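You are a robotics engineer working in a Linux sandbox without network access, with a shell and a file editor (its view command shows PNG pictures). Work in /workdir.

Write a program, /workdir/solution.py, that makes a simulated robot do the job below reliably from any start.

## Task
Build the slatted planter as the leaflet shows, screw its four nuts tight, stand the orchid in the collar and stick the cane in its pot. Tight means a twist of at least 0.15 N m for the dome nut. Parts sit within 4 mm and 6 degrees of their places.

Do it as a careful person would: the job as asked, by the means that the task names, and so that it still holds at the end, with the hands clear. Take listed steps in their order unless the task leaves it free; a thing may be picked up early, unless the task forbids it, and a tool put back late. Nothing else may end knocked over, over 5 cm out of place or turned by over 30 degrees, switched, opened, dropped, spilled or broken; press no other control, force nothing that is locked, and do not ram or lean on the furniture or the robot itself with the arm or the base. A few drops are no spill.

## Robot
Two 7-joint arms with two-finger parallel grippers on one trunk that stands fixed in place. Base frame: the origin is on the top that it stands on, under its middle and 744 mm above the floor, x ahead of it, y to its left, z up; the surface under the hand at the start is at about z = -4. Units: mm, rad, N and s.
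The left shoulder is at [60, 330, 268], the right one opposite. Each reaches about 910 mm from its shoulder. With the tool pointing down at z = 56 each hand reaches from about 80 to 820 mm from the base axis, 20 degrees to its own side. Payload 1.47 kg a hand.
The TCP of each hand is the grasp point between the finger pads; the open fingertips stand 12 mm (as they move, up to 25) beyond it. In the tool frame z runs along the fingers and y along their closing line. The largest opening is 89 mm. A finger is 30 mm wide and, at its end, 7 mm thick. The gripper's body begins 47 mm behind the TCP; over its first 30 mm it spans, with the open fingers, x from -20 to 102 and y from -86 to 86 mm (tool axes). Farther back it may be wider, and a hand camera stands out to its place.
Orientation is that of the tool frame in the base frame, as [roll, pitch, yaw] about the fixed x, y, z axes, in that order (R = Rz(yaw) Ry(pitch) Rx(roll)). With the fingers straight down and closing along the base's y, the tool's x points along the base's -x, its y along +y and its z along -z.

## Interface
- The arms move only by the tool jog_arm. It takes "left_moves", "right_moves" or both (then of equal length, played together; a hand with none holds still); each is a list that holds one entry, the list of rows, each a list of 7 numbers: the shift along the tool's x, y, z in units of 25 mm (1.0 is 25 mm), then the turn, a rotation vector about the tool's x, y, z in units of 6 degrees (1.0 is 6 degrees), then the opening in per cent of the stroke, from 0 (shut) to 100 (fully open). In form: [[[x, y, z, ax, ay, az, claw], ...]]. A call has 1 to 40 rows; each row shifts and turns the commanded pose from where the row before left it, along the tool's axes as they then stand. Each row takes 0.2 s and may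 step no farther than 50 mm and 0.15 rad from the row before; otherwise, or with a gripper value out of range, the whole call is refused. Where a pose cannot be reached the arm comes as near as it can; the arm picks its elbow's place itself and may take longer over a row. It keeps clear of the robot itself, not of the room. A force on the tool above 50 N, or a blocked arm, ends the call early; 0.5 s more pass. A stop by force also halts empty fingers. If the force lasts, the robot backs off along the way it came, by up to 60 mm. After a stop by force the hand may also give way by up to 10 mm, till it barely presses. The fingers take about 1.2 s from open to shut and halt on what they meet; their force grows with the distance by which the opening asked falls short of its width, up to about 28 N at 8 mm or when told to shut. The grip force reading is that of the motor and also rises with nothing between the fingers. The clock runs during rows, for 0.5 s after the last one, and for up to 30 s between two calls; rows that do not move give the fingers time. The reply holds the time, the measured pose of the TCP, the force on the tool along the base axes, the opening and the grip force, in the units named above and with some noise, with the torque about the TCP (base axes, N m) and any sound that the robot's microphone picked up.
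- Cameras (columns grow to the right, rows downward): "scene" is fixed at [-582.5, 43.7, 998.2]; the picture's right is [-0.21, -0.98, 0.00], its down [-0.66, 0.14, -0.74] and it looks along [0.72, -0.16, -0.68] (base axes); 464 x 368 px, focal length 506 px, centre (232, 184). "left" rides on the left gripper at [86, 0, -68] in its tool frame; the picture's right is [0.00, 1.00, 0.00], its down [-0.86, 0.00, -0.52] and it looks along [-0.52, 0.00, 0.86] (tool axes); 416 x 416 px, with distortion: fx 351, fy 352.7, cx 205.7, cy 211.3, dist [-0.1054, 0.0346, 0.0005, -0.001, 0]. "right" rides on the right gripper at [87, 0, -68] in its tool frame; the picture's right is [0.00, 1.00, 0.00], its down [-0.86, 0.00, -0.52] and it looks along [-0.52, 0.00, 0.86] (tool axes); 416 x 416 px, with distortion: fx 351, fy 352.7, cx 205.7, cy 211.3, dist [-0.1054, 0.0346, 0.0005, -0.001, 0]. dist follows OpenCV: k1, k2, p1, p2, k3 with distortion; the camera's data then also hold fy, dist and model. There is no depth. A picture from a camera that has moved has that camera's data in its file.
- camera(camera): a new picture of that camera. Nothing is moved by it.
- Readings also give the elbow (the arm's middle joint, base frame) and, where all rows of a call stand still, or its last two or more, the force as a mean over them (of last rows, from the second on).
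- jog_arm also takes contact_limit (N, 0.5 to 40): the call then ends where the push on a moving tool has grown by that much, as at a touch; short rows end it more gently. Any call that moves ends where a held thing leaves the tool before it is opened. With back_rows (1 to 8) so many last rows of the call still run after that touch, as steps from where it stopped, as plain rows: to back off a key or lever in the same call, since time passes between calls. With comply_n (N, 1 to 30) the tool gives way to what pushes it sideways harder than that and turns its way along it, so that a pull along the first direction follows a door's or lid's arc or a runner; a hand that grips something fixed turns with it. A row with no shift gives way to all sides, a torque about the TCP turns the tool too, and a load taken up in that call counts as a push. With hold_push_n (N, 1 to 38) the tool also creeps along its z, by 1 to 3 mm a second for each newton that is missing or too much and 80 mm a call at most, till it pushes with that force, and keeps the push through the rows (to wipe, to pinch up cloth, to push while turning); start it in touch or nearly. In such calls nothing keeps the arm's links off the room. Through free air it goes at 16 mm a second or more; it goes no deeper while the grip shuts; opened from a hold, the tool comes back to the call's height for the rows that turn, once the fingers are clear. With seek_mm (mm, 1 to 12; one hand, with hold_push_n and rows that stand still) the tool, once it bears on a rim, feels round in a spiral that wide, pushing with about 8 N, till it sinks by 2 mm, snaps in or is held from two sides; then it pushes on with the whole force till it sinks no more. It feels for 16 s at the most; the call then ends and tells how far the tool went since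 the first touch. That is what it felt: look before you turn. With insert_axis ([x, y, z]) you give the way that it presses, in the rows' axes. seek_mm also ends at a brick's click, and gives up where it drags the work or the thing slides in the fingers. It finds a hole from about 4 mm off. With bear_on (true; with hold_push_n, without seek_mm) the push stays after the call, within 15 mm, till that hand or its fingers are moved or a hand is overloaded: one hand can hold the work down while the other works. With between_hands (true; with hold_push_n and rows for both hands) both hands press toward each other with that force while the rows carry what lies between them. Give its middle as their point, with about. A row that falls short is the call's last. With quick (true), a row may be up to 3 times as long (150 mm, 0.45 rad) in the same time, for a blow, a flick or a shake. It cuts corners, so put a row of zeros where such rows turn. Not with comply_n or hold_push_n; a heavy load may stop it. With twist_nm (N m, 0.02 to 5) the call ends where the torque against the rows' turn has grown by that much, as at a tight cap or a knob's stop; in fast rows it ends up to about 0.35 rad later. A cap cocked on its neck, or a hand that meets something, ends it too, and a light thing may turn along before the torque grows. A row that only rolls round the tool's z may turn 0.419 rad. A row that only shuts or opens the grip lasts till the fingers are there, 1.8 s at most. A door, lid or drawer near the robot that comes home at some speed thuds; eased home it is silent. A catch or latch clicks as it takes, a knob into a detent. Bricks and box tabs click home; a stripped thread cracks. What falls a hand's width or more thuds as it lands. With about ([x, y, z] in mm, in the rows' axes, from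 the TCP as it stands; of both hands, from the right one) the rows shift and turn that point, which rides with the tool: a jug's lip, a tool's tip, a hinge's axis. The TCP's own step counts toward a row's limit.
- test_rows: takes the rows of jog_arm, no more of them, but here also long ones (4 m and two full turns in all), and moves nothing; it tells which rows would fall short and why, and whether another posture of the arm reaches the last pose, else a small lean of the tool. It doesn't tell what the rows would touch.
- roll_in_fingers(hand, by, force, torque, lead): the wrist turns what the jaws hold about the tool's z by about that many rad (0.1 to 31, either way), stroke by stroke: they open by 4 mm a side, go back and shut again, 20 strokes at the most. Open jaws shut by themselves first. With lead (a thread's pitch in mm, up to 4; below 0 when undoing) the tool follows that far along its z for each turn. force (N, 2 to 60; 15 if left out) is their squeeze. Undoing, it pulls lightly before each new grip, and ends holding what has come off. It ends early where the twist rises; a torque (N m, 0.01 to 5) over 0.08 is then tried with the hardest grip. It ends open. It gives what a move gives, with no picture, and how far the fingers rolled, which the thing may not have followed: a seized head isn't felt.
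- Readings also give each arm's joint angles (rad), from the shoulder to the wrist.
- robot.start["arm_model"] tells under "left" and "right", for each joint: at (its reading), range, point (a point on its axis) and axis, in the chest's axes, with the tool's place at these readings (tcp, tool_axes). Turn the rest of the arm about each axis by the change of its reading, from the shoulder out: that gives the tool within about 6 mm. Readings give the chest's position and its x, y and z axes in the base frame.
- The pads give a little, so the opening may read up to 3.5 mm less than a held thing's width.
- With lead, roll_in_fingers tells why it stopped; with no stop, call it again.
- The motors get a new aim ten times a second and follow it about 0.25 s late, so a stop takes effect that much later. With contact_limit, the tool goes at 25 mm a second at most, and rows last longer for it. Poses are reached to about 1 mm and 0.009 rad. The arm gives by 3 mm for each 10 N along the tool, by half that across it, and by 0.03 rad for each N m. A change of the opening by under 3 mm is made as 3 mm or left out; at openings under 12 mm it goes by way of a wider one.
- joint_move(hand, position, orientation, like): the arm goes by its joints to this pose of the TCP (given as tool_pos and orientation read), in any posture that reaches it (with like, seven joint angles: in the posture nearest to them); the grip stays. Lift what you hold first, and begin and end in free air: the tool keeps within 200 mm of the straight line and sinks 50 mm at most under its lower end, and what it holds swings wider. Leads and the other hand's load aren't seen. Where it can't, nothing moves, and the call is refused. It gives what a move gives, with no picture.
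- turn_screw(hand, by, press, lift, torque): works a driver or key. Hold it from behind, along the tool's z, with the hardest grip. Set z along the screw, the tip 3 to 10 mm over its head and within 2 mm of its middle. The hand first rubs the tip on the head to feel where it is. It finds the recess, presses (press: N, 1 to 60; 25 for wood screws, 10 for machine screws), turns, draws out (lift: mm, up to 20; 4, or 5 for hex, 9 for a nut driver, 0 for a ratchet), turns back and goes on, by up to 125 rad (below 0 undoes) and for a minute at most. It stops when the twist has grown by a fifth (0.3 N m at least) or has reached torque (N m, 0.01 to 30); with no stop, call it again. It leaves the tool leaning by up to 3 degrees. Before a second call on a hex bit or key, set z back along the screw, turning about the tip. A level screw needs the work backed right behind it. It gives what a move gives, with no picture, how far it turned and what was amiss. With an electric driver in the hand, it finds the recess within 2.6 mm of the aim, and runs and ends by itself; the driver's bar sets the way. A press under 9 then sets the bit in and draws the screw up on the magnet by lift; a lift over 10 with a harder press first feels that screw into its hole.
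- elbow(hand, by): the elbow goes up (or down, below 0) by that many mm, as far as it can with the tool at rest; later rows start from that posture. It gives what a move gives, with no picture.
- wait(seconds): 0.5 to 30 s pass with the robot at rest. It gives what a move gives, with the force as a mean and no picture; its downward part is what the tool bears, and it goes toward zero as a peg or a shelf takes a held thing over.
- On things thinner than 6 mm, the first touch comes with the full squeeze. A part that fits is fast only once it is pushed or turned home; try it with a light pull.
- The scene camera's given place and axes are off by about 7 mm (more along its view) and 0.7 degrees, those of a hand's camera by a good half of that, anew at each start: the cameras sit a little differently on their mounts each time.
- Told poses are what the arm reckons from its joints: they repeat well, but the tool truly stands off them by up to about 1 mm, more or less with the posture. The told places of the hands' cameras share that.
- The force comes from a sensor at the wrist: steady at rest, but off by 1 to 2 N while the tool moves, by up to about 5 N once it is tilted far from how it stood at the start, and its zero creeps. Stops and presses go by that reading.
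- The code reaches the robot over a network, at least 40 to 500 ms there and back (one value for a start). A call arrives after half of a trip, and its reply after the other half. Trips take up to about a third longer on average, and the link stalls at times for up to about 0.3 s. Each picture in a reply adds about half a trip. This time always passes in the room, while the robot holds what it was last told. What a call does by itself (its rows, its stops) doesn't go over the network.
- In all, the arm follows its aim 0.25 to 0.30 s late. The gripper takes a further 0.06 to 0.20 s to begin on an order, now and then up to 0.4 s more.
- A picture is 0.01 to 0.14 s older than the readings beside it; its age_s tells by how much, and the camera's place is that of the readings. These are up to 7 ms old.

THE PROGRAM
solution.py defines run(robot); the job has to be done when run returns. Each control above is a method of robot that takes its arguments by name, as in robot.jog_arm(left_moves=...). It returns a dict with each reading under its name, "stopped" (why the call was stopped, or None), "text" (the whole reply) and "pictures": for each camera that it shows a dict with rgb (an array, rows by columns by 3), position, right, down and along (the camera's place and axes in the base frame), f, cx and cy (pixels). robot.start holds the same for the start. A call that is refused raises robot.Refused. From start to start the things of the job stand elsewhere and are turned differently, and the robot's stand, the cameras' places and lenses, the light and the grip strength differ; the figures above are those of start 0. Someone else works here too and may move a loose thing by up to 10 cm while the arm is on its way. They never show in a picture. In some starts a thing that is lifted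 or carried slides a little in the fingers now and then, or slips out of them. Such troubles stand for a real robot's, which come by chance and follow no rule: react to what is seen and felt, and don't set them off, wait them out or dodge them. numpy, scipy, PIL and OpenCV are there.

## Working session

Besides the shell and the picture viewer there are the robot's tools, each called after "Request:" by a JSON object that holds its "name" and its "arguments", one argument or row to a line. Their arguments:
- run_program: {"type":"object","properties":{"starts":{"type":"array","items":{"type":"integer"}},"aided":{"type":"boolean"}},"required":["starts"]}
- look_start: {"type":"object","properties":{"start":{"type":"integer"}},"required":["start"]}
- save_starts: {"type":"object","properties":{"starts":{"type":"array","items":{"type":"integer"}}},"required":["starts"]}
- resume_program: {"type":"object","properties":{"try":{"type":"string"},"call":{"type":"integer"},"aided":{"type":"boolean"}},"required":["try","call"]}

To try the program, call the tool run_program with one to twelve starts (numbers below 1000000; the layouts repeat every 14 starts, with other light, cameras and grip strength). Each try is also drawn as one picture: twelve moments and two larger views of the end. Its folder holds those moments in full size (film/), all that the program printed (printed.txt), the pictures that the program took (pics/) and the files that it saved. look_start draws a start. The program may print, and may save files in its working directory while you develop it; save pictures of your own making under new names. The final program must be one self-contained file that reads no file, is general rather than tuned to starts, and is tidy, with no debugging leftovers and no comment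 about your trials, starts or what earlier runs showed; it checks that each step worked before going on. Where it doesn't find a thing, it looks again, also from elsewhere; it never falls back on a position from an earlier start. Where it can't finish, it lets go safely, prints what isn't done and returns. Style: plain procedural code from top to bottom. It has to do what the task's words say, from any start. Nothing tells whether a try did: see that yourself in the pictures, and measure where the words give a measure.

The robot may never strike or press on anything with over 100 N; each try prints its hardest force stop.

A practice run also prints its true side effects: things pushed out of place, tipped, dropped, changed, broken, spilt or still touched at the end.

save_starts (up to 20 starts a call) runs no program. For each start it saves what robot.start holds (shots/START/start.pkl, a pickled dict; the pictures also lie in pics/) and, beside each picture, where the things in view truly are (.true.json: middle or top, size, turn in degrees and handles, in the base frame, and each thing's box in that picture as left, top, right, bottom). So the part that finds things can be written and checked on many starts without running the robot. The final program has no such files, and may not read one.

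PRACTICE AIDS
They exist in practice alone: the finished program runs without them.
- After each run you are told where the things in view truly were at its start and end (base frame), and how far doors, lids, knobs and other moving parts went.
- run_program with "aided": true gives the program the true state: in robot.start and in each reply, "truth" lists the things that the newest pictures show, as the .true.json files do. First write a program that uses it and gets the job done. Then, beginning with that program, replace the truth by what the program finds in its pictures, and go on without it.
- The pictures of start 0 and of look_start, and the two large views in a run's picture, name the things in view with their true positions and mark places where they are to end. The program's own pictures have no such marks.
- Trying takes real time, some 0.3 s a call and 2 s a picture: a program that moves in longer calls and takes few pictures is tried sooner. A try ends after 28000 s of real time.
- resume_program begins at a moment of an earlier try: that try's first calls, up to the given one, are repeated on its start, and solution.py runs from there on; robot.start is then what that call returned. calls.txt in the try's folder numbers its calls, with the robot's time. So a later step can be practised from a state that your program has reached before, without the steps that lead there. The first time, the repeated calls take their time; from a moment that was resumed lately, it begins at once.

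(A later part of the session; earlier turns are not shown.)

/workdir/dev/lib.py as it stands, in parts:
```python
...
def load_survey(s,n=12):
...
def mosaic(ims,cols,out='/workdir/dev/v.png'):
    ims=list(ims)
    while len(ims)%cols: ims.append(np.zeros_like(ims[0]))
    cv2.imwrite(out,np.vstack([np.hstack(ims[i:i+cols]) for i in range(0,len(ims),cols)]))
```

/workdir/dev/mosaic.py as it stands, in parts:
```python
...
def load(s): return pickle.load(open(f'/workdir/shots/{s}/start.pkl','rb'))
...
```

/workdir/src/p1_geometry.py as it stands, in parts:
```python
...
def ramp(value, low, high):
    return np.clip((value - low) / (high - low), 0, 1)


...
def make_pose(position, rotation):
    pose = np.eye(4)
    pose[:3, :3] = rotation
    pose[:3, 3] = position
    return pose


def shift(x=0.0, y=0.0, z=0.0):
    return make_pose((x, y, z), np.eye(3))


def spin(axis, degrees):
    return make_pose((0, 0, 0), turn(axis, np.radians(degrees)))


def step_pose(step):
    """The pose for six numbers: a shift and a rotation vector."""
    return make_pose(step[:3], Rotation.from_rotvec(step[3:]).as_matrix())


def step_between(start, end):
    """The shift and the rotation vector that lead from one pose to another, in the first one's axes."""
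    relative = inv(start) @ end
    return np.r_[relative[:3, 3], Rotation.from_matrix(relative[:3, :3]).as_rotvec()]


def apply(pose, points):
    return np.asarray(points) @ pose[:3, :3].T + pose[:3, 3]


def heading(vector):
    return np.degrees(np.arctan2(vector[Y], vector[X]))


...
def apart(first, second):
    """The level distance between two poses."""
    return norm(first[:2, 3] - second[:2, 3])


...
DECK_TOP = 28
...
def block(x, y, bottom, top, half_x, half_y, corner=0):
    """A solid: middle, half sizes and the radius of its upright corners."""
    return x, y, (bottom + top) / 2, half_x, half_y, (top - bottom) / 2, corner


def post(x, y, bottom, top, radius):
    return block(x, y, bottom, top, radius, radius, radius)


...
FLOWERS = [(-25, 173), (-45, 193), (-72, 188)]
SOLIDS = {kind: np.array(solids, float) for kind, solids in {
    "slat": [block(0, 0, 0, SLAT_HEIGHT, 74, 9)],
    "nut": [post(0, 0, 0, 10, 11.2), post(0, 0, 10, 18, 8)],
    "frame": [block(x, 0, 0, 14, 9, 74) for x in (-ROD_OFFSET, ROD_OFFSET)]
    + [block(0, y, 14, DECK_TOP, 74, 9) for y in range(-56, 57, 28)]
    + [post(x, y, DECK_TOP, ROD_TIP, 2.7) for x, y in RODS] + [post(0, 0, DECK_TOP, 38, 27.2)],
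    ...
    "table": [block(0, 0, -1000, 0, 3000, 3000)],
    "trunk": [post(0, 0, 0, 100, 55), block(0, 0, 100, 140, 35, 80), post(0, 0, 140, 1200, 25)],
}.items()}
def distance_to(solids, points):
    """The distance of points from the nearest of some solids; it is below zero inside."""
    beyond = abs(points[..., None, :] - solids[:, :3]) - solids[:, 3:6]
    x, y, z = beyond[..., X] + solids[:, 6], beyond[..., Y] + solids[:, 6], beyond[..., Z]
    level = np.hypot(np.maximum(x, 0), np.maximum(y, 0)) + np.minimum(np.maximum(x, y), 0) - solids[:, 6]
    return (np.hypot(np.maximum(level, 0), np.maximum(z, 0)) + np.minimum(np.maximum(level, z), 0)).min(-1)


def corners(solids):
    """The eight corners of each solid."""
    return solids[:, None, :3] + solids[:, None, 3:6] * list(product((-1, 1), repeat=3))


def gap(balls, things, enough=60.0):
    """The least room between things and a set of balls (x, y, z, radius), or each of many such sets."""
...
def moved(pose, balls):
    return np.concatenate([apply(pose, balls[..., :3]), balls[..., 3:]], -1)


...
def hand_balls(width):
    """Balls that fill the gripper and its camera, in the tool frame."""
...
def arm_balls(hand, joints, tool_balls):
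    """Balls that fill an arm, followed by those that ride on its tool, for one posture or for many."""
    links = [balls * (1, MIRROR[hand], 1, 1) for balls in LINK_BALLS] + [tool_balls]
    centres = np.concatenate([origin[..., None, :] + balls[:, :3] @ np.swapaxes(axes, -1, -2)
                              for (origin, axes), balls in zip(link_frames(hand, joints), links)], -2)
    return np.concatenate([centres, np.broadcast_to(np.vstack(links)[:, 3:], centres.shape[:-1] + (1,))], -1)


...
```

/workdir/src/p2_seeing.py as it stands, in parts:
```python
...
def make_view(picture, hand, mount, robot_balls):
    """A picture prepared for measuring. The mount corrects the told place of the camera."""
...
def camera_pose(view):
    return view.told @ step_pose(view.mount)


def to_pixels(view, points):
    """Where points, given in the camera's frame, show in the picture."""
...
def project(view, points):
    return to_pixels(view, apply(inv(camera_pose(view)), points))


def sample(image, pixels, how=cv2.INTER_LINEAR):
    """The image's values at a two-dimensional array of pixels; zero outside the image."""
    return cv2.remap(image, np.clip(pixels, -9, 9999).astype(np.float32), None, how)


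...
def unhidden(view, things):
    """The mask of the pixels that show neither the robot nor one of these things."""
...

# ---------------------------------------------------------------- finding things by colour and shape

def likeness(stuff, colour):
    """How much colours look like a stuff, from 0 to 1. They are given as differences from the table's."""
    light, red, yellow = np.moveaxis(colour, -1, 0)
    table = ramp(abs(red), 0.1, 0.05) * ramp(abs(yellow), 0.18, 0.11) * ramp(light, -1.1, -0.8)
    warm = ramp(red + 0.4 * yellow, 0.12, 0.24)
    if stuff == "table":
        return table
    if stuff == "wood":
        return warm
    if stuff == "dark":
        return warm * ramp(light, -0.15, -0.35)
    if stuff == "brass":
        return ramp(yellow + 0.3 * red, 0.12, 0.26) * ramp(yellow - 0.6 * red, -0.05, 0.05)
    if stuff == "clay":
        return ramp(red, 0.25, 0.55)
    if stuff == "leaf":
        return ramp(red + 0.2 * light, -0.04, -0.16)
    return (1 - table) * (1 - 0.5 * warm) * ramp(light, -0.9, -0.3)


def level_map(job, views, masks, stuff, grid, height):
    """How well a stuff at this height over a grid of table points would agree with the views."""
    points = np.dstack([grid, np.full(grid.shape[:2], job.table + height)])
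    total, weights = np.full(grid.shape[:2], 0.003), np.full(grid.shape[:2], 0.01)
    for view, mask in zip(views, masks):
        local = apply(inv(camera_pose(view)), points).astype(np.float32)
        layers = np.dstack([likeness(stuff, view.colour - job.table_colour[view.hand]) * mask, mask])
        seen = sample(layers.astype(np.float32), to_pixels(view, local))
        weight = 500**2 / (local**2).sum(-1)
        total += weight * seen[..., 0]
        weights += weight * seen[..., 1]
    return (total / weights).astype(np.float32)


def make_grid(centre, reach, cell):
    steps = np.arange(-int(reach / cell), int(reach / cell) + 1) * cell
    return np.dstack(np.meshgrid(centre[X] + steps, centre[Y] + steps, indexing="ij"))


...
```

View /workdir/dev/v0.png

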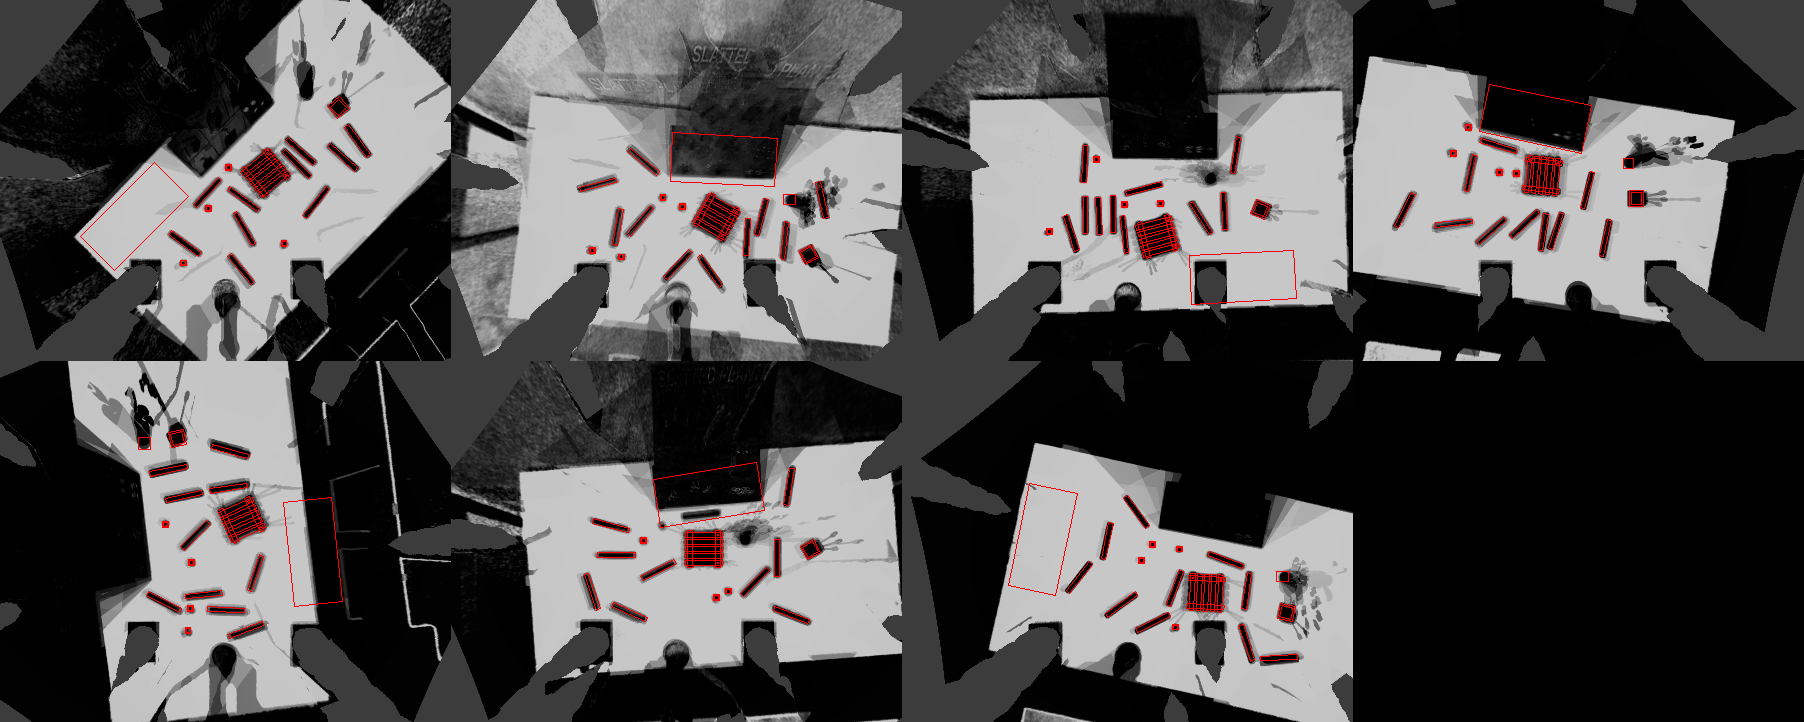

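```bash
cd /workdir/src && python3 - <<'E'
s=open('p2_seeing.py').read()
i=s.index('# ---------------------------------------------------------------- finding things')
s=s[:i]+'''# ---------------------------------------------------------------- finding things by colour and shape

def likeness(stuff, colour):
    """How much an image looks like a stuff, from 0 to 1. Its colours are differences from the table's."""
    light, red, yellow = np.moveaxis(colour, -1, 0)
    table = ramp(abs(red), 0.1, 0.05) * ramp(abs(yellow), 0.18, 0.11) * ramp(light, -1.1, -0.8)
    wood = ramp(red + 0.4 * yellow, 0.12, 0.24)
    pale = wood * ramp(light - red, -0.85, -0.55)
    if stuff == "print":
        return ramp(cv2.blur(abs(light - cv2.blur(light, (7, 7))), (21, 21)), 0.012, 0.035) * (1 - table)
    if stuff == "edge":
        blurred = cv2.GaussianBlur(colour * np.float32((0.5, 1, 1)), (0, 0), 1.5)
        return ramp(norm(cv2.morphologyEx(blurred, cv2.MORPH_GRADIENT, np.ones((5, 5))), axis=2), 0.03, 0.15)
    return {"table": table, "wood": wood, "pale": pale, "dark": wood - pale,
            "paper": (1 - table) * (1 - wood) * ramp(light, -0.9, -0.4),
            "brass": ramp(yellow + 0.3 * red, 0.12, 0.26) * ramp(yellow - 0.6 * red, -0.05, 0.05) * ramp(red, 0, 0.08),
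            "leaf": ramp(red + 0.2 * light, -0.04, -0.16)}[stuff]


def level_map(job, views, masks, stuff, grid, height):
    """How well a stuff at this height over a grid of table points would agree with the views."""
    points = np.dstack([grid, np.broadcast_to(job.table + height, grid.shape[:2])])
    total, weights = np.full(grid.shape[:2], 0.003), np.full(grid.shape[:2], 0.01)
    for view, mask in zip(views, masks):
        local = apply(inv(camera_pose(view)), points).astype(np.float32)
        layers = np.dstack([likeness(stuff, view.colour - job.table_colour[view.hand]) * mask, mask])
        seen = sample(layers.astype(np.float32), to_pixels(view, local))
        weight = 500**2 / (local**2).sum(-1)
        total += weight * seen[..., 0]
        weights += weight * seen[..., 1]
    return (total / weights).astype(np.float32)


def make_grid(centre, reach, cell):
    steps = np.arange(-int(reach / cell), int(reach / cell) + 1) * cell
    return np.dstack(np.meshgrid(centre[X] + steps, centre[Y] + steps, indexing="ij"))


def cue(stuff, weight, height, half_x, half_y, corner=0, middle=(0, 0), border=None):
    """A stuff that should show in a level patch of a thing, or in a border at some distance around that patch."""
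    patch = np.array([block(*middle, -999, 999, half_x, half_y, corner)], float)
    return SimpleNamespace(stuff=stuff, weight=weight, height=height, patch=patch, border=border or (-999, 0))


# For each kind: the headings to try, in degrees, and the cues.
LOOKS = {
    "leaflet": (range(0, 360, 3), [
        cue("table", 0.6, 0, 10, 210, middle=(-14, 0)), cue("paper", 0.6, 8, 8, 210, middle=(10, 0)),
        cue("table", 0.2, 0, 20, 10, middle=(10, 224)), cue("table", 0.2, 0, 20, 10, middle=(10, -224)),
        *(cue("print", 0.25, z, 6, 190, middle=(z / 2, 0)) for z in (45, 115, 185))]),
    "frame": (range(0, 180, 3), [
        cue("wood", 0.4, 7, 65, 74), cue("table", 1, 0, 74, 74, border=(7, 15)),
        *(cue("pale", 0.12, DECK_TOP, 74, 9, middle=(0, y)) for y in range(-56, 57, 28))]),
    "holder": (range(0, 90, 6), [
        cue("wood", 0.5, 2, 30, 30), cue("pale", 0.5, 33, 22, 22), cue("table", 0.7, 0, 30, 30, border=(5, 13))]),
    "orchid": ([0], [
        cue("dark", 0.3, 5, 22, 22, 22), cue("dark", 0.3, 50, 24, 24, 24), cue("dark", 0.3, 92, 27, 27, 27),
        cue("table", 0.4, 0, 27, 27, 27, border=(20, 60))]),
    "slat": (range(0, 180, 3), [
        cue("wood", 0.5, 2, 74, 9), cue("wood", 0.5, 13, 74, 9), cue("table", 0.8, 0, 74, 9, border=(6, 13))]),
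    "nut": ([0], [
        cue("brass", 0.5, 3, 11, 11, 11), cue("brass", 0.5, 10, 11, 11, 11),
        cue("table", 0.8, 0, 11, 11, 11, border=(6, 13))]),
}


def sightings(job, views, kind, centre, reach, cell, known):
    """Places around a centre where the views show an upright thing of a kind, the likeliest first."""
    headings, cues = LOOKS[kind]
    extent = max(norm(corners(c.patch)[..., :2], axis=-1).max() + c.border[1] for c in cues) + cell
    grid, kernel = make_grid(centre, reach + extent, cell), make_grid((0, 0), extent, cell)
    masks = [unhidden(view, known) for view in views]
    maps = [level_map(job, views, masks, c.stuff, grid, c.height) for c in cues]
    best, turned = np.zeros((2,) + grid.shape[:2])
    for degrees in headings:
        score = 1.0
        for c, agreement in zip(cues, maps):
            distance = distance_to(c.patch, kernel @ spin(Z, degrees)[:2, :3])
            share = ramp(np.minimum(distance - c.border[0], c.border[1] - distance), -cell / 2, cell / 2)
            score -= c.weight * (1 - cv2.filter2D(agreement, -1, share / share.sum()))
        turned[score > best] = degrees
        best = np.maximum(best, score)
    peaks = (best > 0.35) & (best >= cv2.dilate(best, np.ones((5, 5)))) & (norm(grid - centre[:2], axis=2) < reach)
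    found = []
    for i, j in sorted(np.argwhere(peaks), key=lambda peak: -best[tuple(peak)]):
        pose = shift(*grid[i, j], job.table) @ spin(Z, turned[i, j])
        if gap(moved(pose, np.array([[0, 0, 12, 6.0]])), found + known) > 0:
            found.append({"kind": kind, "pose": pose, "score": best[i, j]})
    return found


def find_wall(job, views, leaflet):
    """The wall rises from the strongest straight edge behind the leaflet."""
    grid = make_grid((0, 0), 900, 4)
    places = apply(leaflet["pose"], np.dstack([grid, 0 * grid[..., 0]]))[..., :2]
    edges = level_map(job, views, [unhidden(view, [leaflet]) for view in views], "edge", places, 0)
    line = np.linspace((0, -750, 0), (0, 750, 0), 300)[None]
    lines = [spin(Z, degrees) @ shift(depth) for degrees in np.arange(-25, 25.1, 0.5) for depth in range(170, 420, 4)]
    foot = max(lines, key=lambda pose: sample(edges, (apply(pose, line)[..., 1::-1] + 900) / 4).mean())
    return {"kind": "wall", "pose": leaflet["pose"] @ foot}


def turn_orchid(job, views, orchid, known):
    """Sets the orchid's heading to the one at which its flowers and leaves agree best with the views."""
    masks = [unhidden(view, known) for view in views]
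    poses = [orchid["pose"] @ spin(Z, degrees) for degrees in range(0, 360, 2)]
    flowers = [(x + dx, 0, z + dz) for x, z in FLOWERS for dx in (-7, 0, 7) for dz in (-7, 0, 7)]
    leaves = [(x, y * half, z) for x, _, z, _, half, _, _ in SOLIDS["orchid"][6:] if half > 5 for y in (-0.8, 0, 0.8)]
    score = 0
    for stuff, points in (("paper", flowers), ("leaf", leaves)):
        points = np.array([apply(pose, points) for pose in poses])
        score += level_map(job, views, masks, stuff, points[..., :2], points[..., Z] - job.table).mean(1)
    orchid["pose"] = poses[np.argmax(sum(np.roll(score, step) for step in (-1, 0, 1)))]


'''
open('p2_seeing.py','w').write(s)
s=open('p1_geometry.py').read()
s=s.replace('''    "trunk": [post(0, 0, 0, 100, 55), block(0, 0, 100, 140, 35, 80), post(0, 0, 140, 1200, 25)],''','''    "trunk": [post(0, 0, 0, 100, 55), block(0, 0, 100, 140, 75, 35), post(0, 0, 140, 1200, 45)]
    + [block(60, y, -10, 3, 80, 65) for y in (-330, 330)],''')
open('p1_geometry.py','w').write(s)
E
cd /workdir/dev && cat > t7.py <<'E'
from lib import *
ims=[]
for s in map(int,sys.argv[1:]):
    job,V,T=load_survey(s)
    known=[];t0=time.time();out=[]
    for kind,cell,n in(('leaflet',8,1),('frame',4,1),('holder',4,1),('orchid',4,1),('slat',3,10),('nut',3,4)):
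        F=sightings(job,V,kind,np.array([300,0]),850,cell,known)
        o=kind+':'
        for f in F[:n+1]:
            e=min([apart(f['pose'],t['pose']) for t in T if t['kind']==kind] or [0])
            o+=' %.2f'%f['score']+('(%d)'%e if e>7 else '')
            if kind=='leaflet': o+=' %s %d'%(f['pose'][:2,3],heading(f['pose'][:,0]))
        if kind=='orchid': turn_orchid(job,V,F[0],known)
        if kind in('orchid','frame'): o+=' dyaw %d'%heading((inv([t for t in T if t['kind']==kind][0]['pose'])@F[0]['pose'])[:,0])
        out.append(o);known+=F[:n]
        if kind=='leaflet': wall=find_wall(job,V,F[0]);r=inv(F[0]['pose'])@wall['pose'];out.append('wall %d %d'%(norm(r[:2,3]),heading(r[:,0])))
    print(s,' | '.join(out),round(time.time()-t0))
    g=make_grid((400,0),900,4);m=level_map(job,V,[v.free for v in V],'table',g,0)
    im=cv2.cvtColor((m*200).astype('u1'),cv2.COLOR_GRAY2BGR)
    for t in known+[wall,dict(kind='trunk',pose=shift())]:
        for pts in apply(t['pose'],corners(SOLIDS[t['kind']][:1 if t['kind'] in('leaflet',) else 9])):
            cv2.polylines(im,[cv2.convexHull(((pts[:,:2]-g[0,0])/4)[:,::-1].round().astype(np.int32))],True,(0,0,255),1)
    ims.append(im[::-1,::-1][30:-60])
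mosaic(ims,4,f'/workdir/dev/v{sys.argv[1]}.png')
E
python3 t7.py 0 1 2 3 4 5 6 > o1.txt & python3 t7.py 7 8 9 10 11 12 13 > o2.txt; wait; cat o1.txt o2.txt; python3 -c "
import cv2,numpy as np
cv2.imwrite('v.png',cv2.resize(np.vstack([cv2.imread('v0.png'),cv2.imread('v7.png')]),None,fx=.85,fy=.85,interpolation=cv2.INTER_AREA))"
```

```text
0 leaflet: 0.67 [620. -56.] 45 | wall 210 1 | frame: 0.64 dyaw 180 | holder: 0.63 0.37(234) | orchid: 0.71 0.41(585) dyaw 1 | slat: 0.75 0.73 0.69 0.68 0.68 0.64 0.64 0.63(7) 0.61 0.59 | nut: 0.63 0.59 0.58(7) 0.58(183) 14
1 leaflet: 0.51 [ 468. -176.] -3 | wall 258 -2 | frame: 0.61 dyaw 178 | holder: 0.63 | orchid: 0.81 0.43(593) dyaw 6 | slat: 0.73 0.71 0.67 0.67 0.64 0.64 0.54 0.53 0.51(8) 0.47 | nut: 0.60(10) 0.60 0.56 0.52 14
2 leaflet: 0.68 [ 540. -152.] 0 | wall 257 1 | frame: 0.67 dyaw 0 | holder: 0.76 0.39(445) | orchid: 0.69 0.39(495) dyaw 5 | slat: 0.91 0.85 0.81 0.79 0.79 0.78 0.75 0.75 0.75(7) 0.74 0.39(82) | nut: 0.85 0.82 0.82 0.81(320) 14
3 leaflet: 0.67 [620. 192.] -12 | wall 222 1 | frame: 0.61 dyaw -1 | holder: 0.76 0.38(208) | orchid: 0.85 0.44(645) dyaw 2 | slat: 0.88 0.84 0.77 0.75 0.72 0.64 0.63(8) 0.58 0.54 0.51 | nut: 0.70(69) 0.64 0.59 0.58 13
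4 leaflet: 0.58 [524. 320.] 96 | wall 225 1 | frame: 0.52(12) dyaw 0 | holder: 0.39 0.37(246) | orchid: 0.83(8) 0.43(663) dyaw -1 | slat: 0.76(7) 0.71 0.70 0.66(9) 0.63 0.58 0.52(8) 0.52 0.50(9) 0.47(83) 0.47 | nut: 0.77 0.68 0.65(85) 0.63 14
5 leaflet: 0.63 [ 604. -128.] 3 | wall 198 2 | frame: 0.66 dyaw -1 | holder: 0.67 0.37(272) | orchid: 0.72 0.41(499) dyaw 2 | slat: 0.73 0.71 0.70 0.69 0.69 0.61 0.60 0.59 0.57(10) 0.51(7) | nut: 0.67 0.65 0.51 0.48 14
6 leaflet: 0.70 [ 468. -328.] -12 | wall 229 0 | frame: 0.56 dyaw -179 | holder: 0.60(8) 0.40(355) | orchid: 0.78 0.43(634) dyaw 5 | slat: 0.87 0.86 0.84 0.84 0.82 0.81 0.76 0.76 0.74(7) 0.55 0.40(78) | nut: 0.85 0.83 0.82 0.79 14
7 leaflet: 0.54 [ 524. -152.] -12 | wall 250 4 | frame: 0.71 dyaw 0 | holder: 0.80 0.46(210) | orchid: 0.74 0.40(622) dyaw 1 | slat: 0.86 0.83 0.81 0.80 0.77 0.76 0.76 0.74 0.67 0.64 0.37(21) | nut: 0.82 0.82(155) 0.81 0.80 15
8 leaflet: 0.70 [588. -72.] -3 | wall 217 3 | frame: 0.58 dyaw 1 | holder: 0.76 0.38(264) | orchid: 0.88 0.45(560) dyaw -3 | slat: 0.91 0.87 0.86 0.86 0.85 0.84 0.83 0.81 0.68(7) 0.58 0.37(92) | nut: 0.84 0.84 0.83 0.82(264) 14
9 leaflet: 0.68 [532. -48.] 0 | wall 234 3 | frame: 0.70 dyaw 0 | holder: 0.71(10) 0.37(134) | orchid: 0.83 0.40(681) dyaw 7 | slat: 0.84 0.83 0.83 0.82 0.82 0.76 0.73 0.70 0.70 0.70 0.41(81) | nut: 0.87 0.86 0.84 0.64 14
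10 leaflet: 0.74 [ 532. -192.] 3 | wall 245 -3 | frame: 0.61 dyaw 1 | holder: 0.78 0.37(157) | orchid: 0.64 0.46(756) dyaw 1 | slat: 0.89 0.88 0.87 0.86 0.84 0.84 0.80 0.79 0.75 0.71 0.35(83) | nut: 0.94 0.86 0.85 0.78 14
11 leaflet: 0.62 [ 532. -272.] -3 | wall 250 -2 | frame: 0.52 dyaw 179 | holder: 0.73 | orchid: 0.80 0.43(729) dyaw -2 | slat: 0.74 0.74 0.72 0.71 0.69(11) 0.68 0.64 0.61 0.59 0.53 0.37(86) | nut: 0.78(8) 0.78 0.71 0.61 14
12 leaflet: 0.68 [508. -24.] 6 | wall 242 0 | frame: 0.61(7) dyaw 1 | holder: 0.72(8) 0.39(272) | orchid: 0.81 0.38(554) dyaw -2 | slat: 0.85 0.83(9) 0.74(11) 0.67 0.66 0.66 0.65(8) 0.64 0.64 0.58(11) | nut: 0.84 0.78 0.68 0.62 14
13 leaflet: 0.71 [532. 240.] 3 | wall 241 0 | frame: 0.64 dyaw 178 | holder: 0.68(7) 0.38(295) | orchid: 0.78 0.42(705) dyaw 3 | slat: 0.89 0.85 0.83 0.82 0.81 0.78 0.67 0.65 0.62 0.59 0.36(99) | nut: 0.90 0.84(87) 0.77 0.73 14
```

View /workdir/dev/v.png

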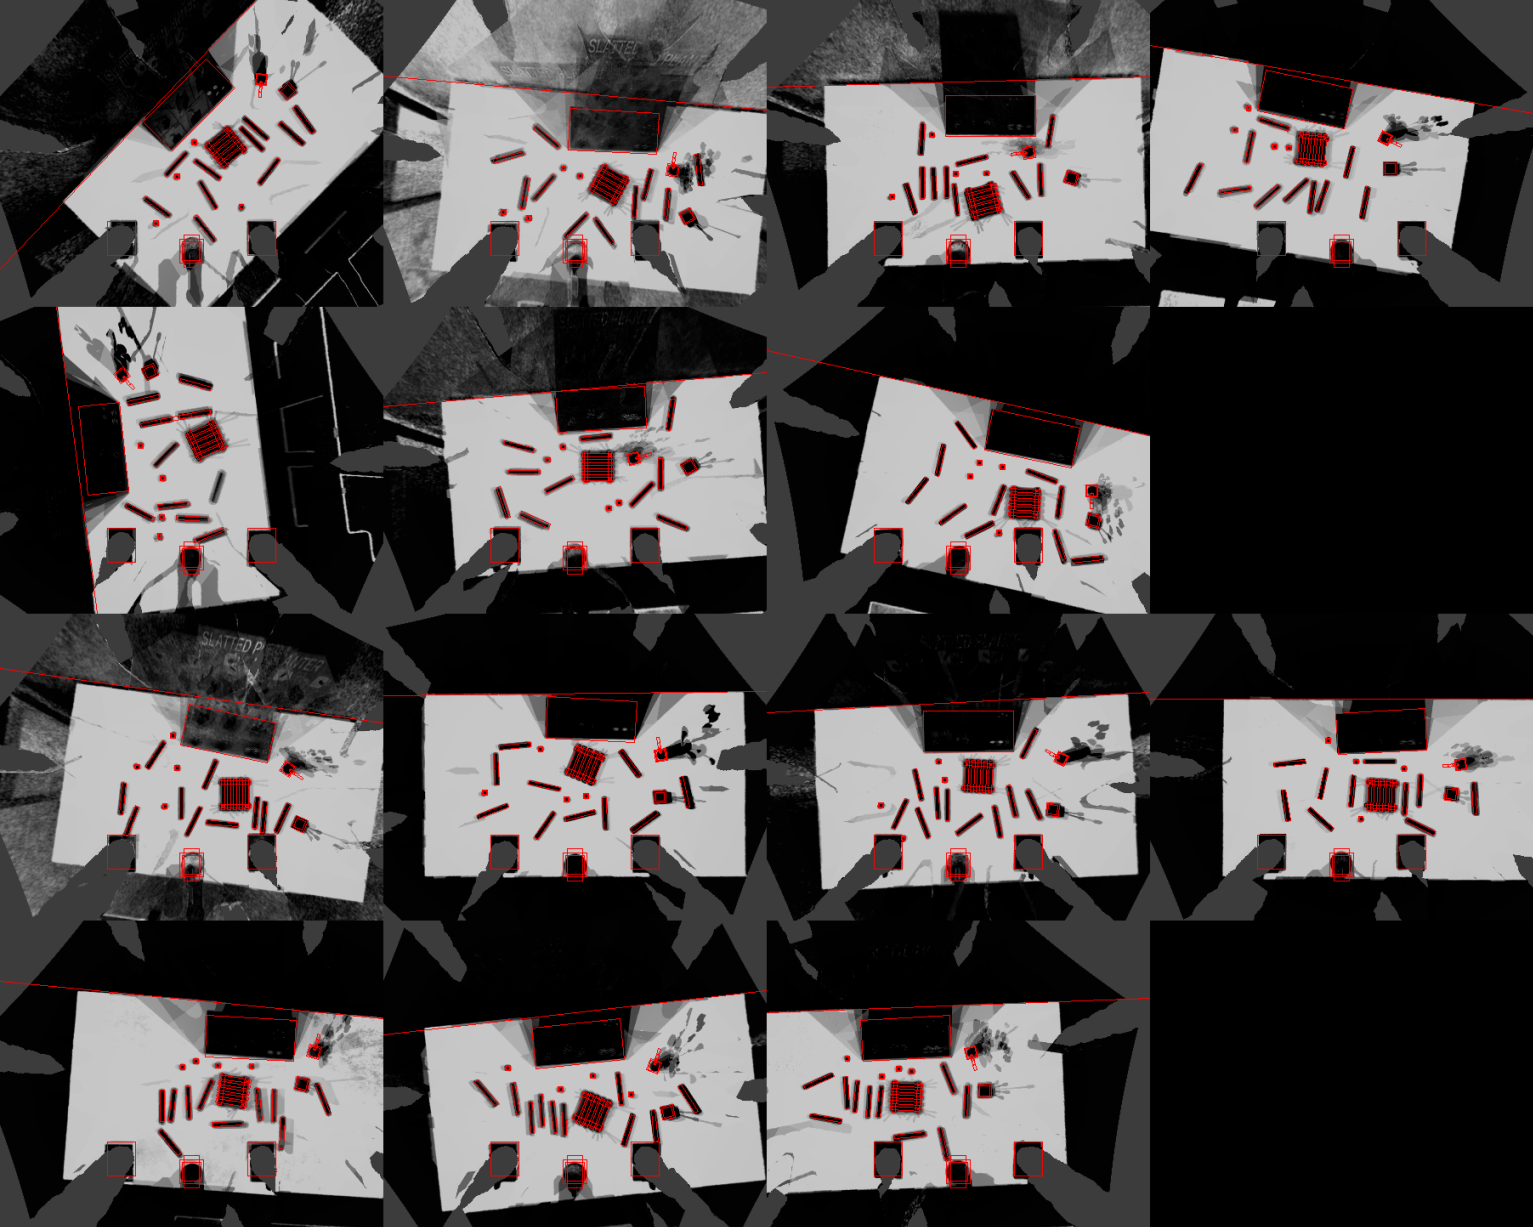

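```bash
cd /workdir/src && cat > p3_fitting.py <<'E'
# ---------------------------------------------------------------- measuring things by their edges

# Round parts (x, y, lower z and radius, upper z and radius) and the rims of holes (x, y, z, radius).
DRUMS = {
    "frame": [(x, y, 32, 2.6, 97, 2.6) for x, y in RODS] + [(x, y, 98, 3, ROD_TIP, 3) for x, y in RODS]
    + [(0, 0, DECK_TOP, 27.2, 38, 27.2)],
    "nut": [(0, 0, 0, 11.2, 10, 11.2)],
    "orchid": [(0, 0, 0, 22, 78, 25), (0, 0, 82, 27.5, 98, 27.5)],
    "cane": [(0, 0, 0, 3.1, 115, 3.1), (0, 0, 116, 6.8, 130, 6.8)],
}
RIMS = {
    "slat": [(x, 0, SLAT_HEIGHT, 3.1) for x in (-ROD_OFFSET, ROD_OFFSET)],
    "orchid": [(0, 0, 98, 24.2), (0, 0, SOIL_TOP, 4.5)],
}


def outline(kind, eye):
    """Short pieces (start, end) of the edges that a thing shows to an eye, in the thing's frame."""
    def pieces(points):
        return np.stack([points[:-1], points[1:]], 1)

    def line(start, end):
        return pieces(np.linspace(start, end, int(norm(end - start) / 6) + 3))

    def circle(x, y, z, radius, angles):
        return (x, y, z) + radius * np.column_stack([np.cos(angles), np.sin(angles), 0 * angles])

    edges = [pieces(circle(*rim, np.linspace(0, 2 * np.pi, 25))) for rim in RIMS.get(kind, [])]
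    for solid, k in product(SOLIDS[kind] if kind != "orchid" else [], (X, Y, Z)):
        middle, half = solid[:3], solid[3:6]
        for signs in product((-1, 1), repeat=2):
            side = np.insert(signs, k, 0)
            if not solid[6] and np.sum(side * (eye - middle) > half) == 1:
                along = np.eye(3)[k] * (half - 1)
                edges.append(line(middle + side * half - along, middle + side * half + along))
    for x, y, low, low_radius, high, high_radius in DRUMS.get(kind, []):
        radius_at_eye = low_radius + (high_radius - low_radius) * (eye[Z] - low) / (high - low)
        facing = np.arctan2(eye[Y] - y, eye[X] - x)
        seen = np.arccos(min(1, radius_at_eye / np.hypot(eye[X] - x, eye[Y] - y)))
        for z, radius, end_seen in ((low, low_radius, eye[Z] < low), (high, high_radius, eye[Z] > high)):
            angles = np.linspace(seen, 2 * np.pi * end_seen - seen, int(5 * np.sqrt(radius)))
            edges += [pieces(circle(x, y, z, radius, facing + angles))] if end_seen or seen > 0.3 else []
        sides = facing + np.array([-seen, seen] if seen > 0.3 else [])
        edges += map(line, circle(x, y, low, low_radius, sides), circle(x, y, high, high_radius, sides))
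    return np.vstack(edges)


def visible_outline(view, thing, others):
    """The pieces of a thing's outline that neither it nor the other things hide."""
    eye = apply(inv(thing["pose"]), camera_pose(view)[:3, 3])
    edges = outline(thing["kind"], eye)
    points = edges.mean(1)[:, None]
    rays = points + (eye - points) / norm(eye - points, axis=2, keepdims=True) * np.arange(1, 12, 0.3)[:, None] ** 2
    shown = distance_to(SOLIDS[thing["kind"]], rays).min(1) > -0.4
    balls = moved(thing["pose"], np.dstack([rays, 0 * rays[..., 0]]))
    return edges[shown & (gap(balls, others, 2.0) > 1)]


def edge_pixels(view, local_edges):
    """Middles and normals in the picture of edge pieces that are given in the camera's frame."""
    ends = to_pixels(view, local_edges)
    along = ends[..., 1, :] - ends[..., 0, :]
    return ends.mean(-2), along[..., ::-1] * (1, -1) / (norm(along, axis=-1, keepdims=True) + 1e-9)


def match_edges(view, thing, others, span):
    """For each piece of a thing's outline, the strongest edge in the picture within some pixels of it."""
    edges = visible_outline(view, thing, others)
    pixels, normals = edge_pixels(view, apply(inv(camera_pose(view)) @ thing["pose"], edges))
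    offsets = np.arange(-span - 1, span + 1.01, 0.25)
    across = pixels[:, None] + offsets[:, None] * normals[:, None]
    profile = sum(sample(view.contrast, across + aside * normals[:, None, ::-1] * (1, -1), cv2.INTER_CUBIC)
                  for aside in (-1.2, 0, 1.2)) / 3
    slope = norm(profile[:, 4:] - profile[:, :-4], axis=2)
    before, here, after, offsets = slope[:, :-2], slope[:, 1:-1], slope[:, 2:], offsets[3:-3]
    strength = here * (here >= np.maximum(before, after)) * np.exp(-((offsets / span) ** 2))
    exact = offsets + np.clip((before - after) / (before - 2 * here + after - 1e-9), -1, 1) / 8
    offset = np.take_along_axis(exact, strength.argmax(1)[:, None], 1)
    keep = sample(view.free, across, cv2.INTER_NEAREST).all(1)
    return SimpleNamespace(view=view, points=edges.mean(1)[keep], pixels=(pixels + offset * normals)[keep],
                           normals=normals[keep], weights=ramp(strength.max(1), 0.05, 0.4)[keep])


def misfit(match, pose, mount_step=np.zeros(6)):
    camera = match.view.told @ step_pose(match.view.mount + mount_step)
    return ((to_pixels(match.view, apply(inv(camera) @ pose, match.points)) - match.pixels) * match.normals).sum(1)


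def adjust(matches, pose, spread, tolerance, step=np.zeros(12)):
    """The steps of a thing's pose and of the camera's mount, twelve numbers, that best explain matched edges."""
    def errors(trial):
        return np.concatenate([m.weights * misfit(m, pose @ step_pose(trial[:6]), trial[6:]) for m in matches])

    for _ in range(4):
        error = errors(step)
        slopes = np.column_stack([(errors(step + nudge * 1e-3) - error) * 1e3 for nudge in np.diag(spread)])
        weighted = slopes.T / (1 + (error / tolerance) ** 2)
        step = step - spread * np.linalg.solve(weighted @ slopes + np.eye(12), weighted @ error + step / spread)
    return step


def fit(view, thing, spread, others=()):
    """The pose at which a thing's outline lies on the picture's edges, and the share of it that then does.

    The spread tells how far the thing may be from its pose: along its axes in mm and about them in degrees.
    """
    spread = np.r_[spread[:3], np.radians(spread[3:]), np.zeros(6)] + 1e-6
    edges = visible_outline(view, thing, others)
    if len(edges) < 12:
        return thing["pose"], 0.0
    steps = np.random.default_rng(0).normal(size=(3000, 12)) * spread * np.linspace(0, 1.4, 3000)[:, None] ** 0.5
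    axes = Rotation.from_rotvec(steps[:, 3:6]).as_matrix()
    trials = np.einsum("nij,ekj->neki", axes, edges[::len(edges) // 150 + 1]) + steps[:, None, None, :3]
    pixels, normals = edge_pixels(view, apply(inv(camera_pose(view)) @ thing["pose"], trials))
    down, right = np.gradient(cv2.GaussianBlur(view.contrast, (0, 0), 2), axis=(0, 1))
    slope = norm(sample(right, pixels) * normals[..., :1] + sample(down, pixels) * normals[..., 1:], axis=2)
    step = steps[np.argmax((sample(view.free, pixels) * slope / (slope + 0.25)).sum(1))]
    for span in (6, 4, 2.5, 2):
        match = match_edges(view, dict(thing, pose=thing["pose"] @ step_pose(step[:6])), others, span)
        step = adjust([match], thing["pose"], spread, span / 4, step)
    pose = thing["pose"] @ step_pose(step[:6])
    return pose, np.sum(match.weights * (abs(misfit(match, pose)) < 1.2)) / max(len(match.weights), len(edges) / 2)


E
cd /workdir/dev && cat >> lib.py <<'E'
def load_pic(f,mount):
    r=pickle.load(open(f,'rb'));h,p=list(r['pictures'].items())[0];rd=r['read']
    v=make_view(p,h,mount,np.vstack([arm_balls(k,rd[k+'_joint angles'],hand_balls(rd[k+'_width'])) for k in HANDS]))
    v.tool=make_pose(rd[h+'_tool_pos'],Rotation.from_euler('xyz',rd[h+'_orientation']).as_matrix());v.read=rd
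    return v
def draw_fit(view,thing,others=(),size=500,zoom=True):
    m=match_edges(view,thing,others,2);u=project(view,apply(thing['pose'],m.points))
    lo=np.clip(u.min(0)-15,0,415);sz=(u.max(0)-lo).max()+15
    if not zoom: lo,sz=np.zeros(2),416
    z=size/sz
    im=cv2.warpAffine(view.lens['rgb'],np.array([[z,0,-lo[0]*z],[0,z,-lo[1]*z]]),(size,size),flags=cv2.INTER_CUBIC)
    for a,b,k in zip(u,m.pixels,m.weights):
        A=tuple(((a-lo)*z).round().astype(int));B=tuple(((b-lo)*z).round().astype(int))
        cv2.line(im,A,B,(255,0,0));cv2.circle(im,A,1,(0,255,255) if k>.5 else (255,0,255),-1)
    return im[::-1,::-1,::-1]
def sb(a,b):
    s=step_between(a,b);return np.r_[s[:3],np.degrees(s[3:])]
E
cat > t8.py <<'E'
from lib import *
mount=np.load('fix8.npy');mount[:3]+=2.1*np.array([0,-.517,.856]);ims=[]
def T(kind,x,y,yaw,z=-4.4): return dict(kind=kind,pose=shift(x,y,z)@spin(Z,yaw))
hold=T('holder',322,-395,-84)
for t,names,sp,oth in((T('frame',467,-45,158),'f0 f1 f2 f3',(3,3,1,.1,.1,2),[]),(T('nut',325,-51,0),'n0 n1 n2',(2,2,.5,0,0,0),[]),(T('orchid',512.5,-406.5,-166),'o1 o0 o3',(3,3,1,0,0,0),[]),(hold,'c0 c1 c2',(2,2,1,0,0,3),[]),(T('cane',322,-395,0,0),'c0 c1 c2',(.7,.7,1,2,2,0),[hold]),(T('slat',343,-514,13),'c0 c1',(2,2,1,0,0,2),[])):
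    for i,n in enumerate(names.split()):
        v=load_pic(f'../runs/003_start8/{n}.pkl',mount);t0=time.time()
        p,q=fit(v,t,sp,oth);print(t['kind'],n,sb(t['pose'],p),round(q,2),round(time.time()-t0,2))
        if i==1: ims.append(draw_fit(v,dict(t,pose=p),oth,400))
for n in range(7):
    v=load_pic(f'../runs/007_start8/a{n}.pkl',mount)
    t=dict(kind='slat',pose=v.tool@shift(0,0,28)@DOWN)
    p,q=fit(v,t,(4,.5,3,.3,3,.3));print('held',n,sb(t['pose'],p),round(q,2),v.tool[:3,3])
    if n in(1,3): ims.append(draw_fit(v,dict(t,pose=p),[],400,False))
mosaic(ims,4)
E
python3 t8.py
```

```text
frame f0 [ 0.03  0.49  0.5   0.07  0.02 -0.13] 0.9 0.41
frame f1 [-0.21  0.24  0.59  0.07 -0.02 -0.19] 0.94 0.35
frame f2 [-0.26  0.3   0.17  0.02  0.   -0.11] 0.92 0.31
frame f3 [-0.39  0.37  0.22  0.05  0.01 -0.04] 0.91 0.31
nut n0 [-0.83 -1.41  0.05 -0.   -0.   -0.  ] 1.0 0.06
nut n1 [-0.21 -1.22  0.09  0.    0.    0.  ] 0.81 0.06
nut n2 [-0.04 -1.36  0.25  0.    0.    0.  ] 0.82 0.06
orchid o1 [-3.55  0.69  0.76  0.   -0.    0.  ] 0.85 0.28
orchid o0 [-3.66  2.15 -0.07  0.   -0.   -0.  ] 0.84 0.28
orchid o3 [-3.27 -0.31  0.79 -0.   -0.    0.  ] 0.9 0.28
holder c0 [ 0.49 -1.92  0.65 -0.    0.    0.11] 0.98 0.14
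holder c1 [ 0.87 -1.25  1.13  0.    0.    0.19] 0.92 0.24
holder c2 [ 0.24 -0.99  1.15  0.    0.    0.24] 0.91 0.24
cane c0 [ 0.03 -0.06 -0.34  1.9   1.77  0.  ] 0.92 0.19
cane c1 [-0.76 -0.   -0.08  1.59  2.06  0.  ] 0.87 0.16
cane c2 [-0.88 -0.03  0.81  0.54  2.14  0.  ] 0.86 0.11
slat c0 [-0.5  -0.74  1.18  0.    0.    0.25] 1.0 0.25
slat c1 [-0.21 -0.41  1.83 -0.    0.    0.26] 0.96 0.28
held 0 [ -5.87  -0.71 -14.49   0.06   0.54  -0.37] 0.37 [ 246.1 -138.2   59.7]
held 1 [-0.22 -0.04  3.19  0.    0.46 -0.  ] 0.78 [ 247.1 -138.1   23.3]
held 2 [-0.7  -0.16  2.05  0.01 -1.35  0.12] 0.77 [ 246.3 -137.9  169.2]
held 3 [ 0.16 -0.1   0.76  0.   -0.64  0.12] 0.72 [415.6 -24.2 215.3]
held 4 [-0.27 -0.18  1.96 -0.    0.44  0.06] 0.71 [415.7 -24.7 160.1]
held 5 [-0.33 -0.07  1.37  0.02  0.19  0.15] 0.7 [415.7 -24.1 131.7]
held 6 [-0.52  0.04  1.77 -0.03  0.73  0.14] 0.73 [416.  -24.8 112.3]
```

View /workdir/dev/v.png

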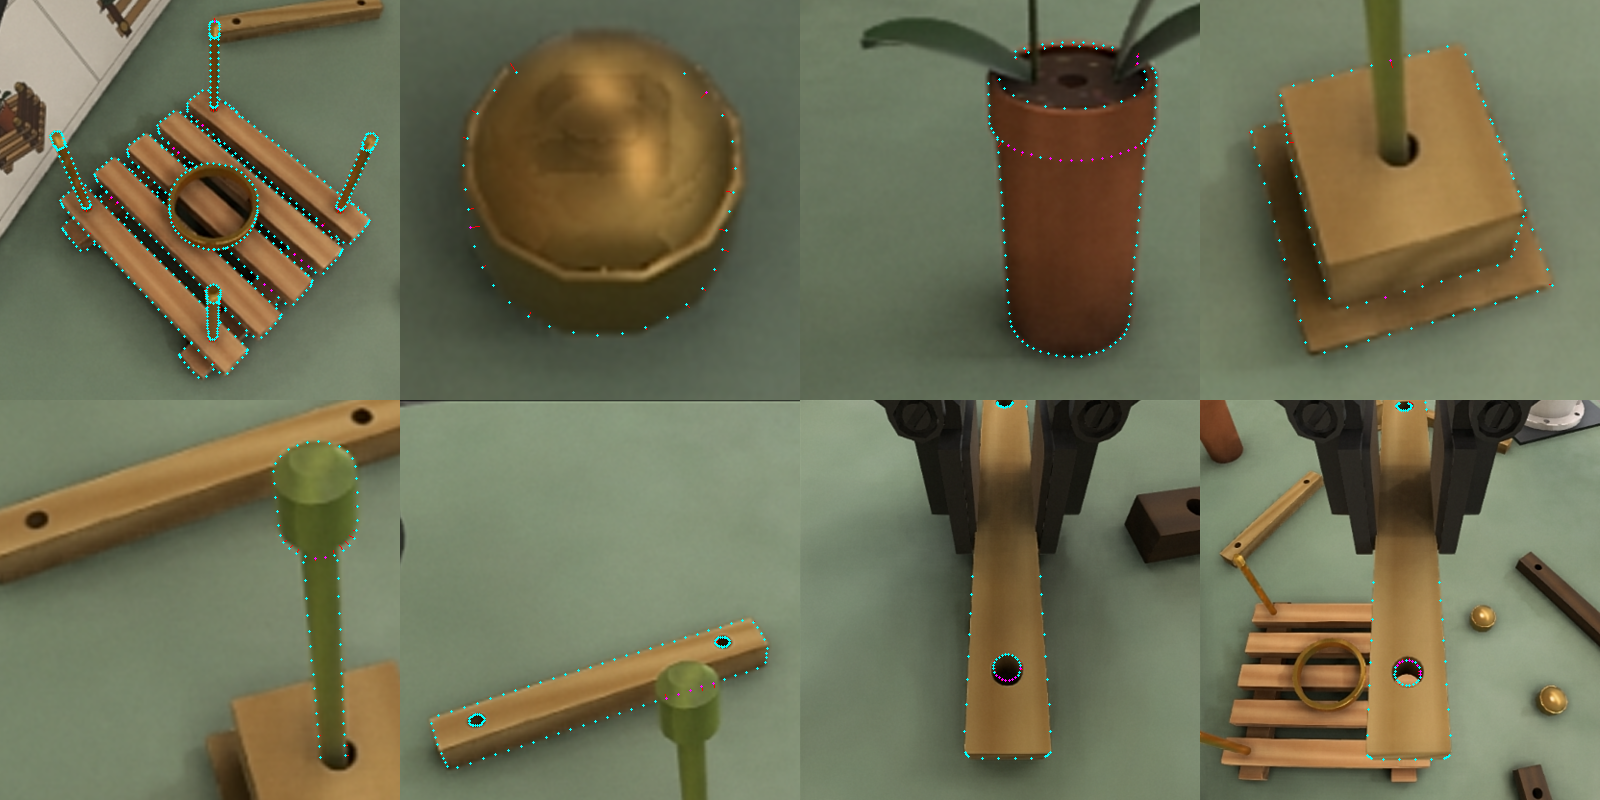

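```bash
cd /workdir/dev && cat > t9.py <<'E'
from lib import *
mount=np.load('fix8.npy');mount[:3]+=2.1*np.array([0,-.517,.856]);ims=[]
def ortho(v,pose,xs,ys,k=8):
    g=np.dstack(np.meshgrid(np.arange(*xs,1/k),np.arange(*ys,1/k)));P=apply(pose,np.dstack([g,0*g[...,0]]))
    im=sample(v.lens['rgb'],project(v,P),cv2.INTER_CUBIC)[...,::-1].copy()
    for x in range(xs[0],xs[1]):
        if x%2==0: cv2.line(im,((x-xs[0])*k,0),((x-xs[0])*k,12 if x%10==0 else 5),(0,0,255))
    for x in(-74,-56,56,74): cv2.line(im,((x-xs[0])*k,0),((x-xs[0])*k,999),(255,0,0))
    for y in(-9,0,9): cv2.line(im,(0,(y-ys[0])*k),(9999,(y-ys[0])*k),(255,0,0))
    return im
v=load_pic('../runs/007_start8/a0.pkl',mount)
t=dict(kind='slat',pose=shift(247,-138,-4.4)@spin(Z,-178));p,q=fit(v,t,(2,2,.01,0,0,1));print(sb(t['pose'],p),q)
for n in(0,1):
    v=load_pic(f'../runs/007_start8/a{n}.pkl',mount);ims.append(ortho(v,p@shift(z=14),(-80,80),(-14,14),10))
mosaic(ims,1)
E
python3 t9.py
```

```text
[0.47 0.1  0.   0.   0.   0.09] 0.5768992296356901
```

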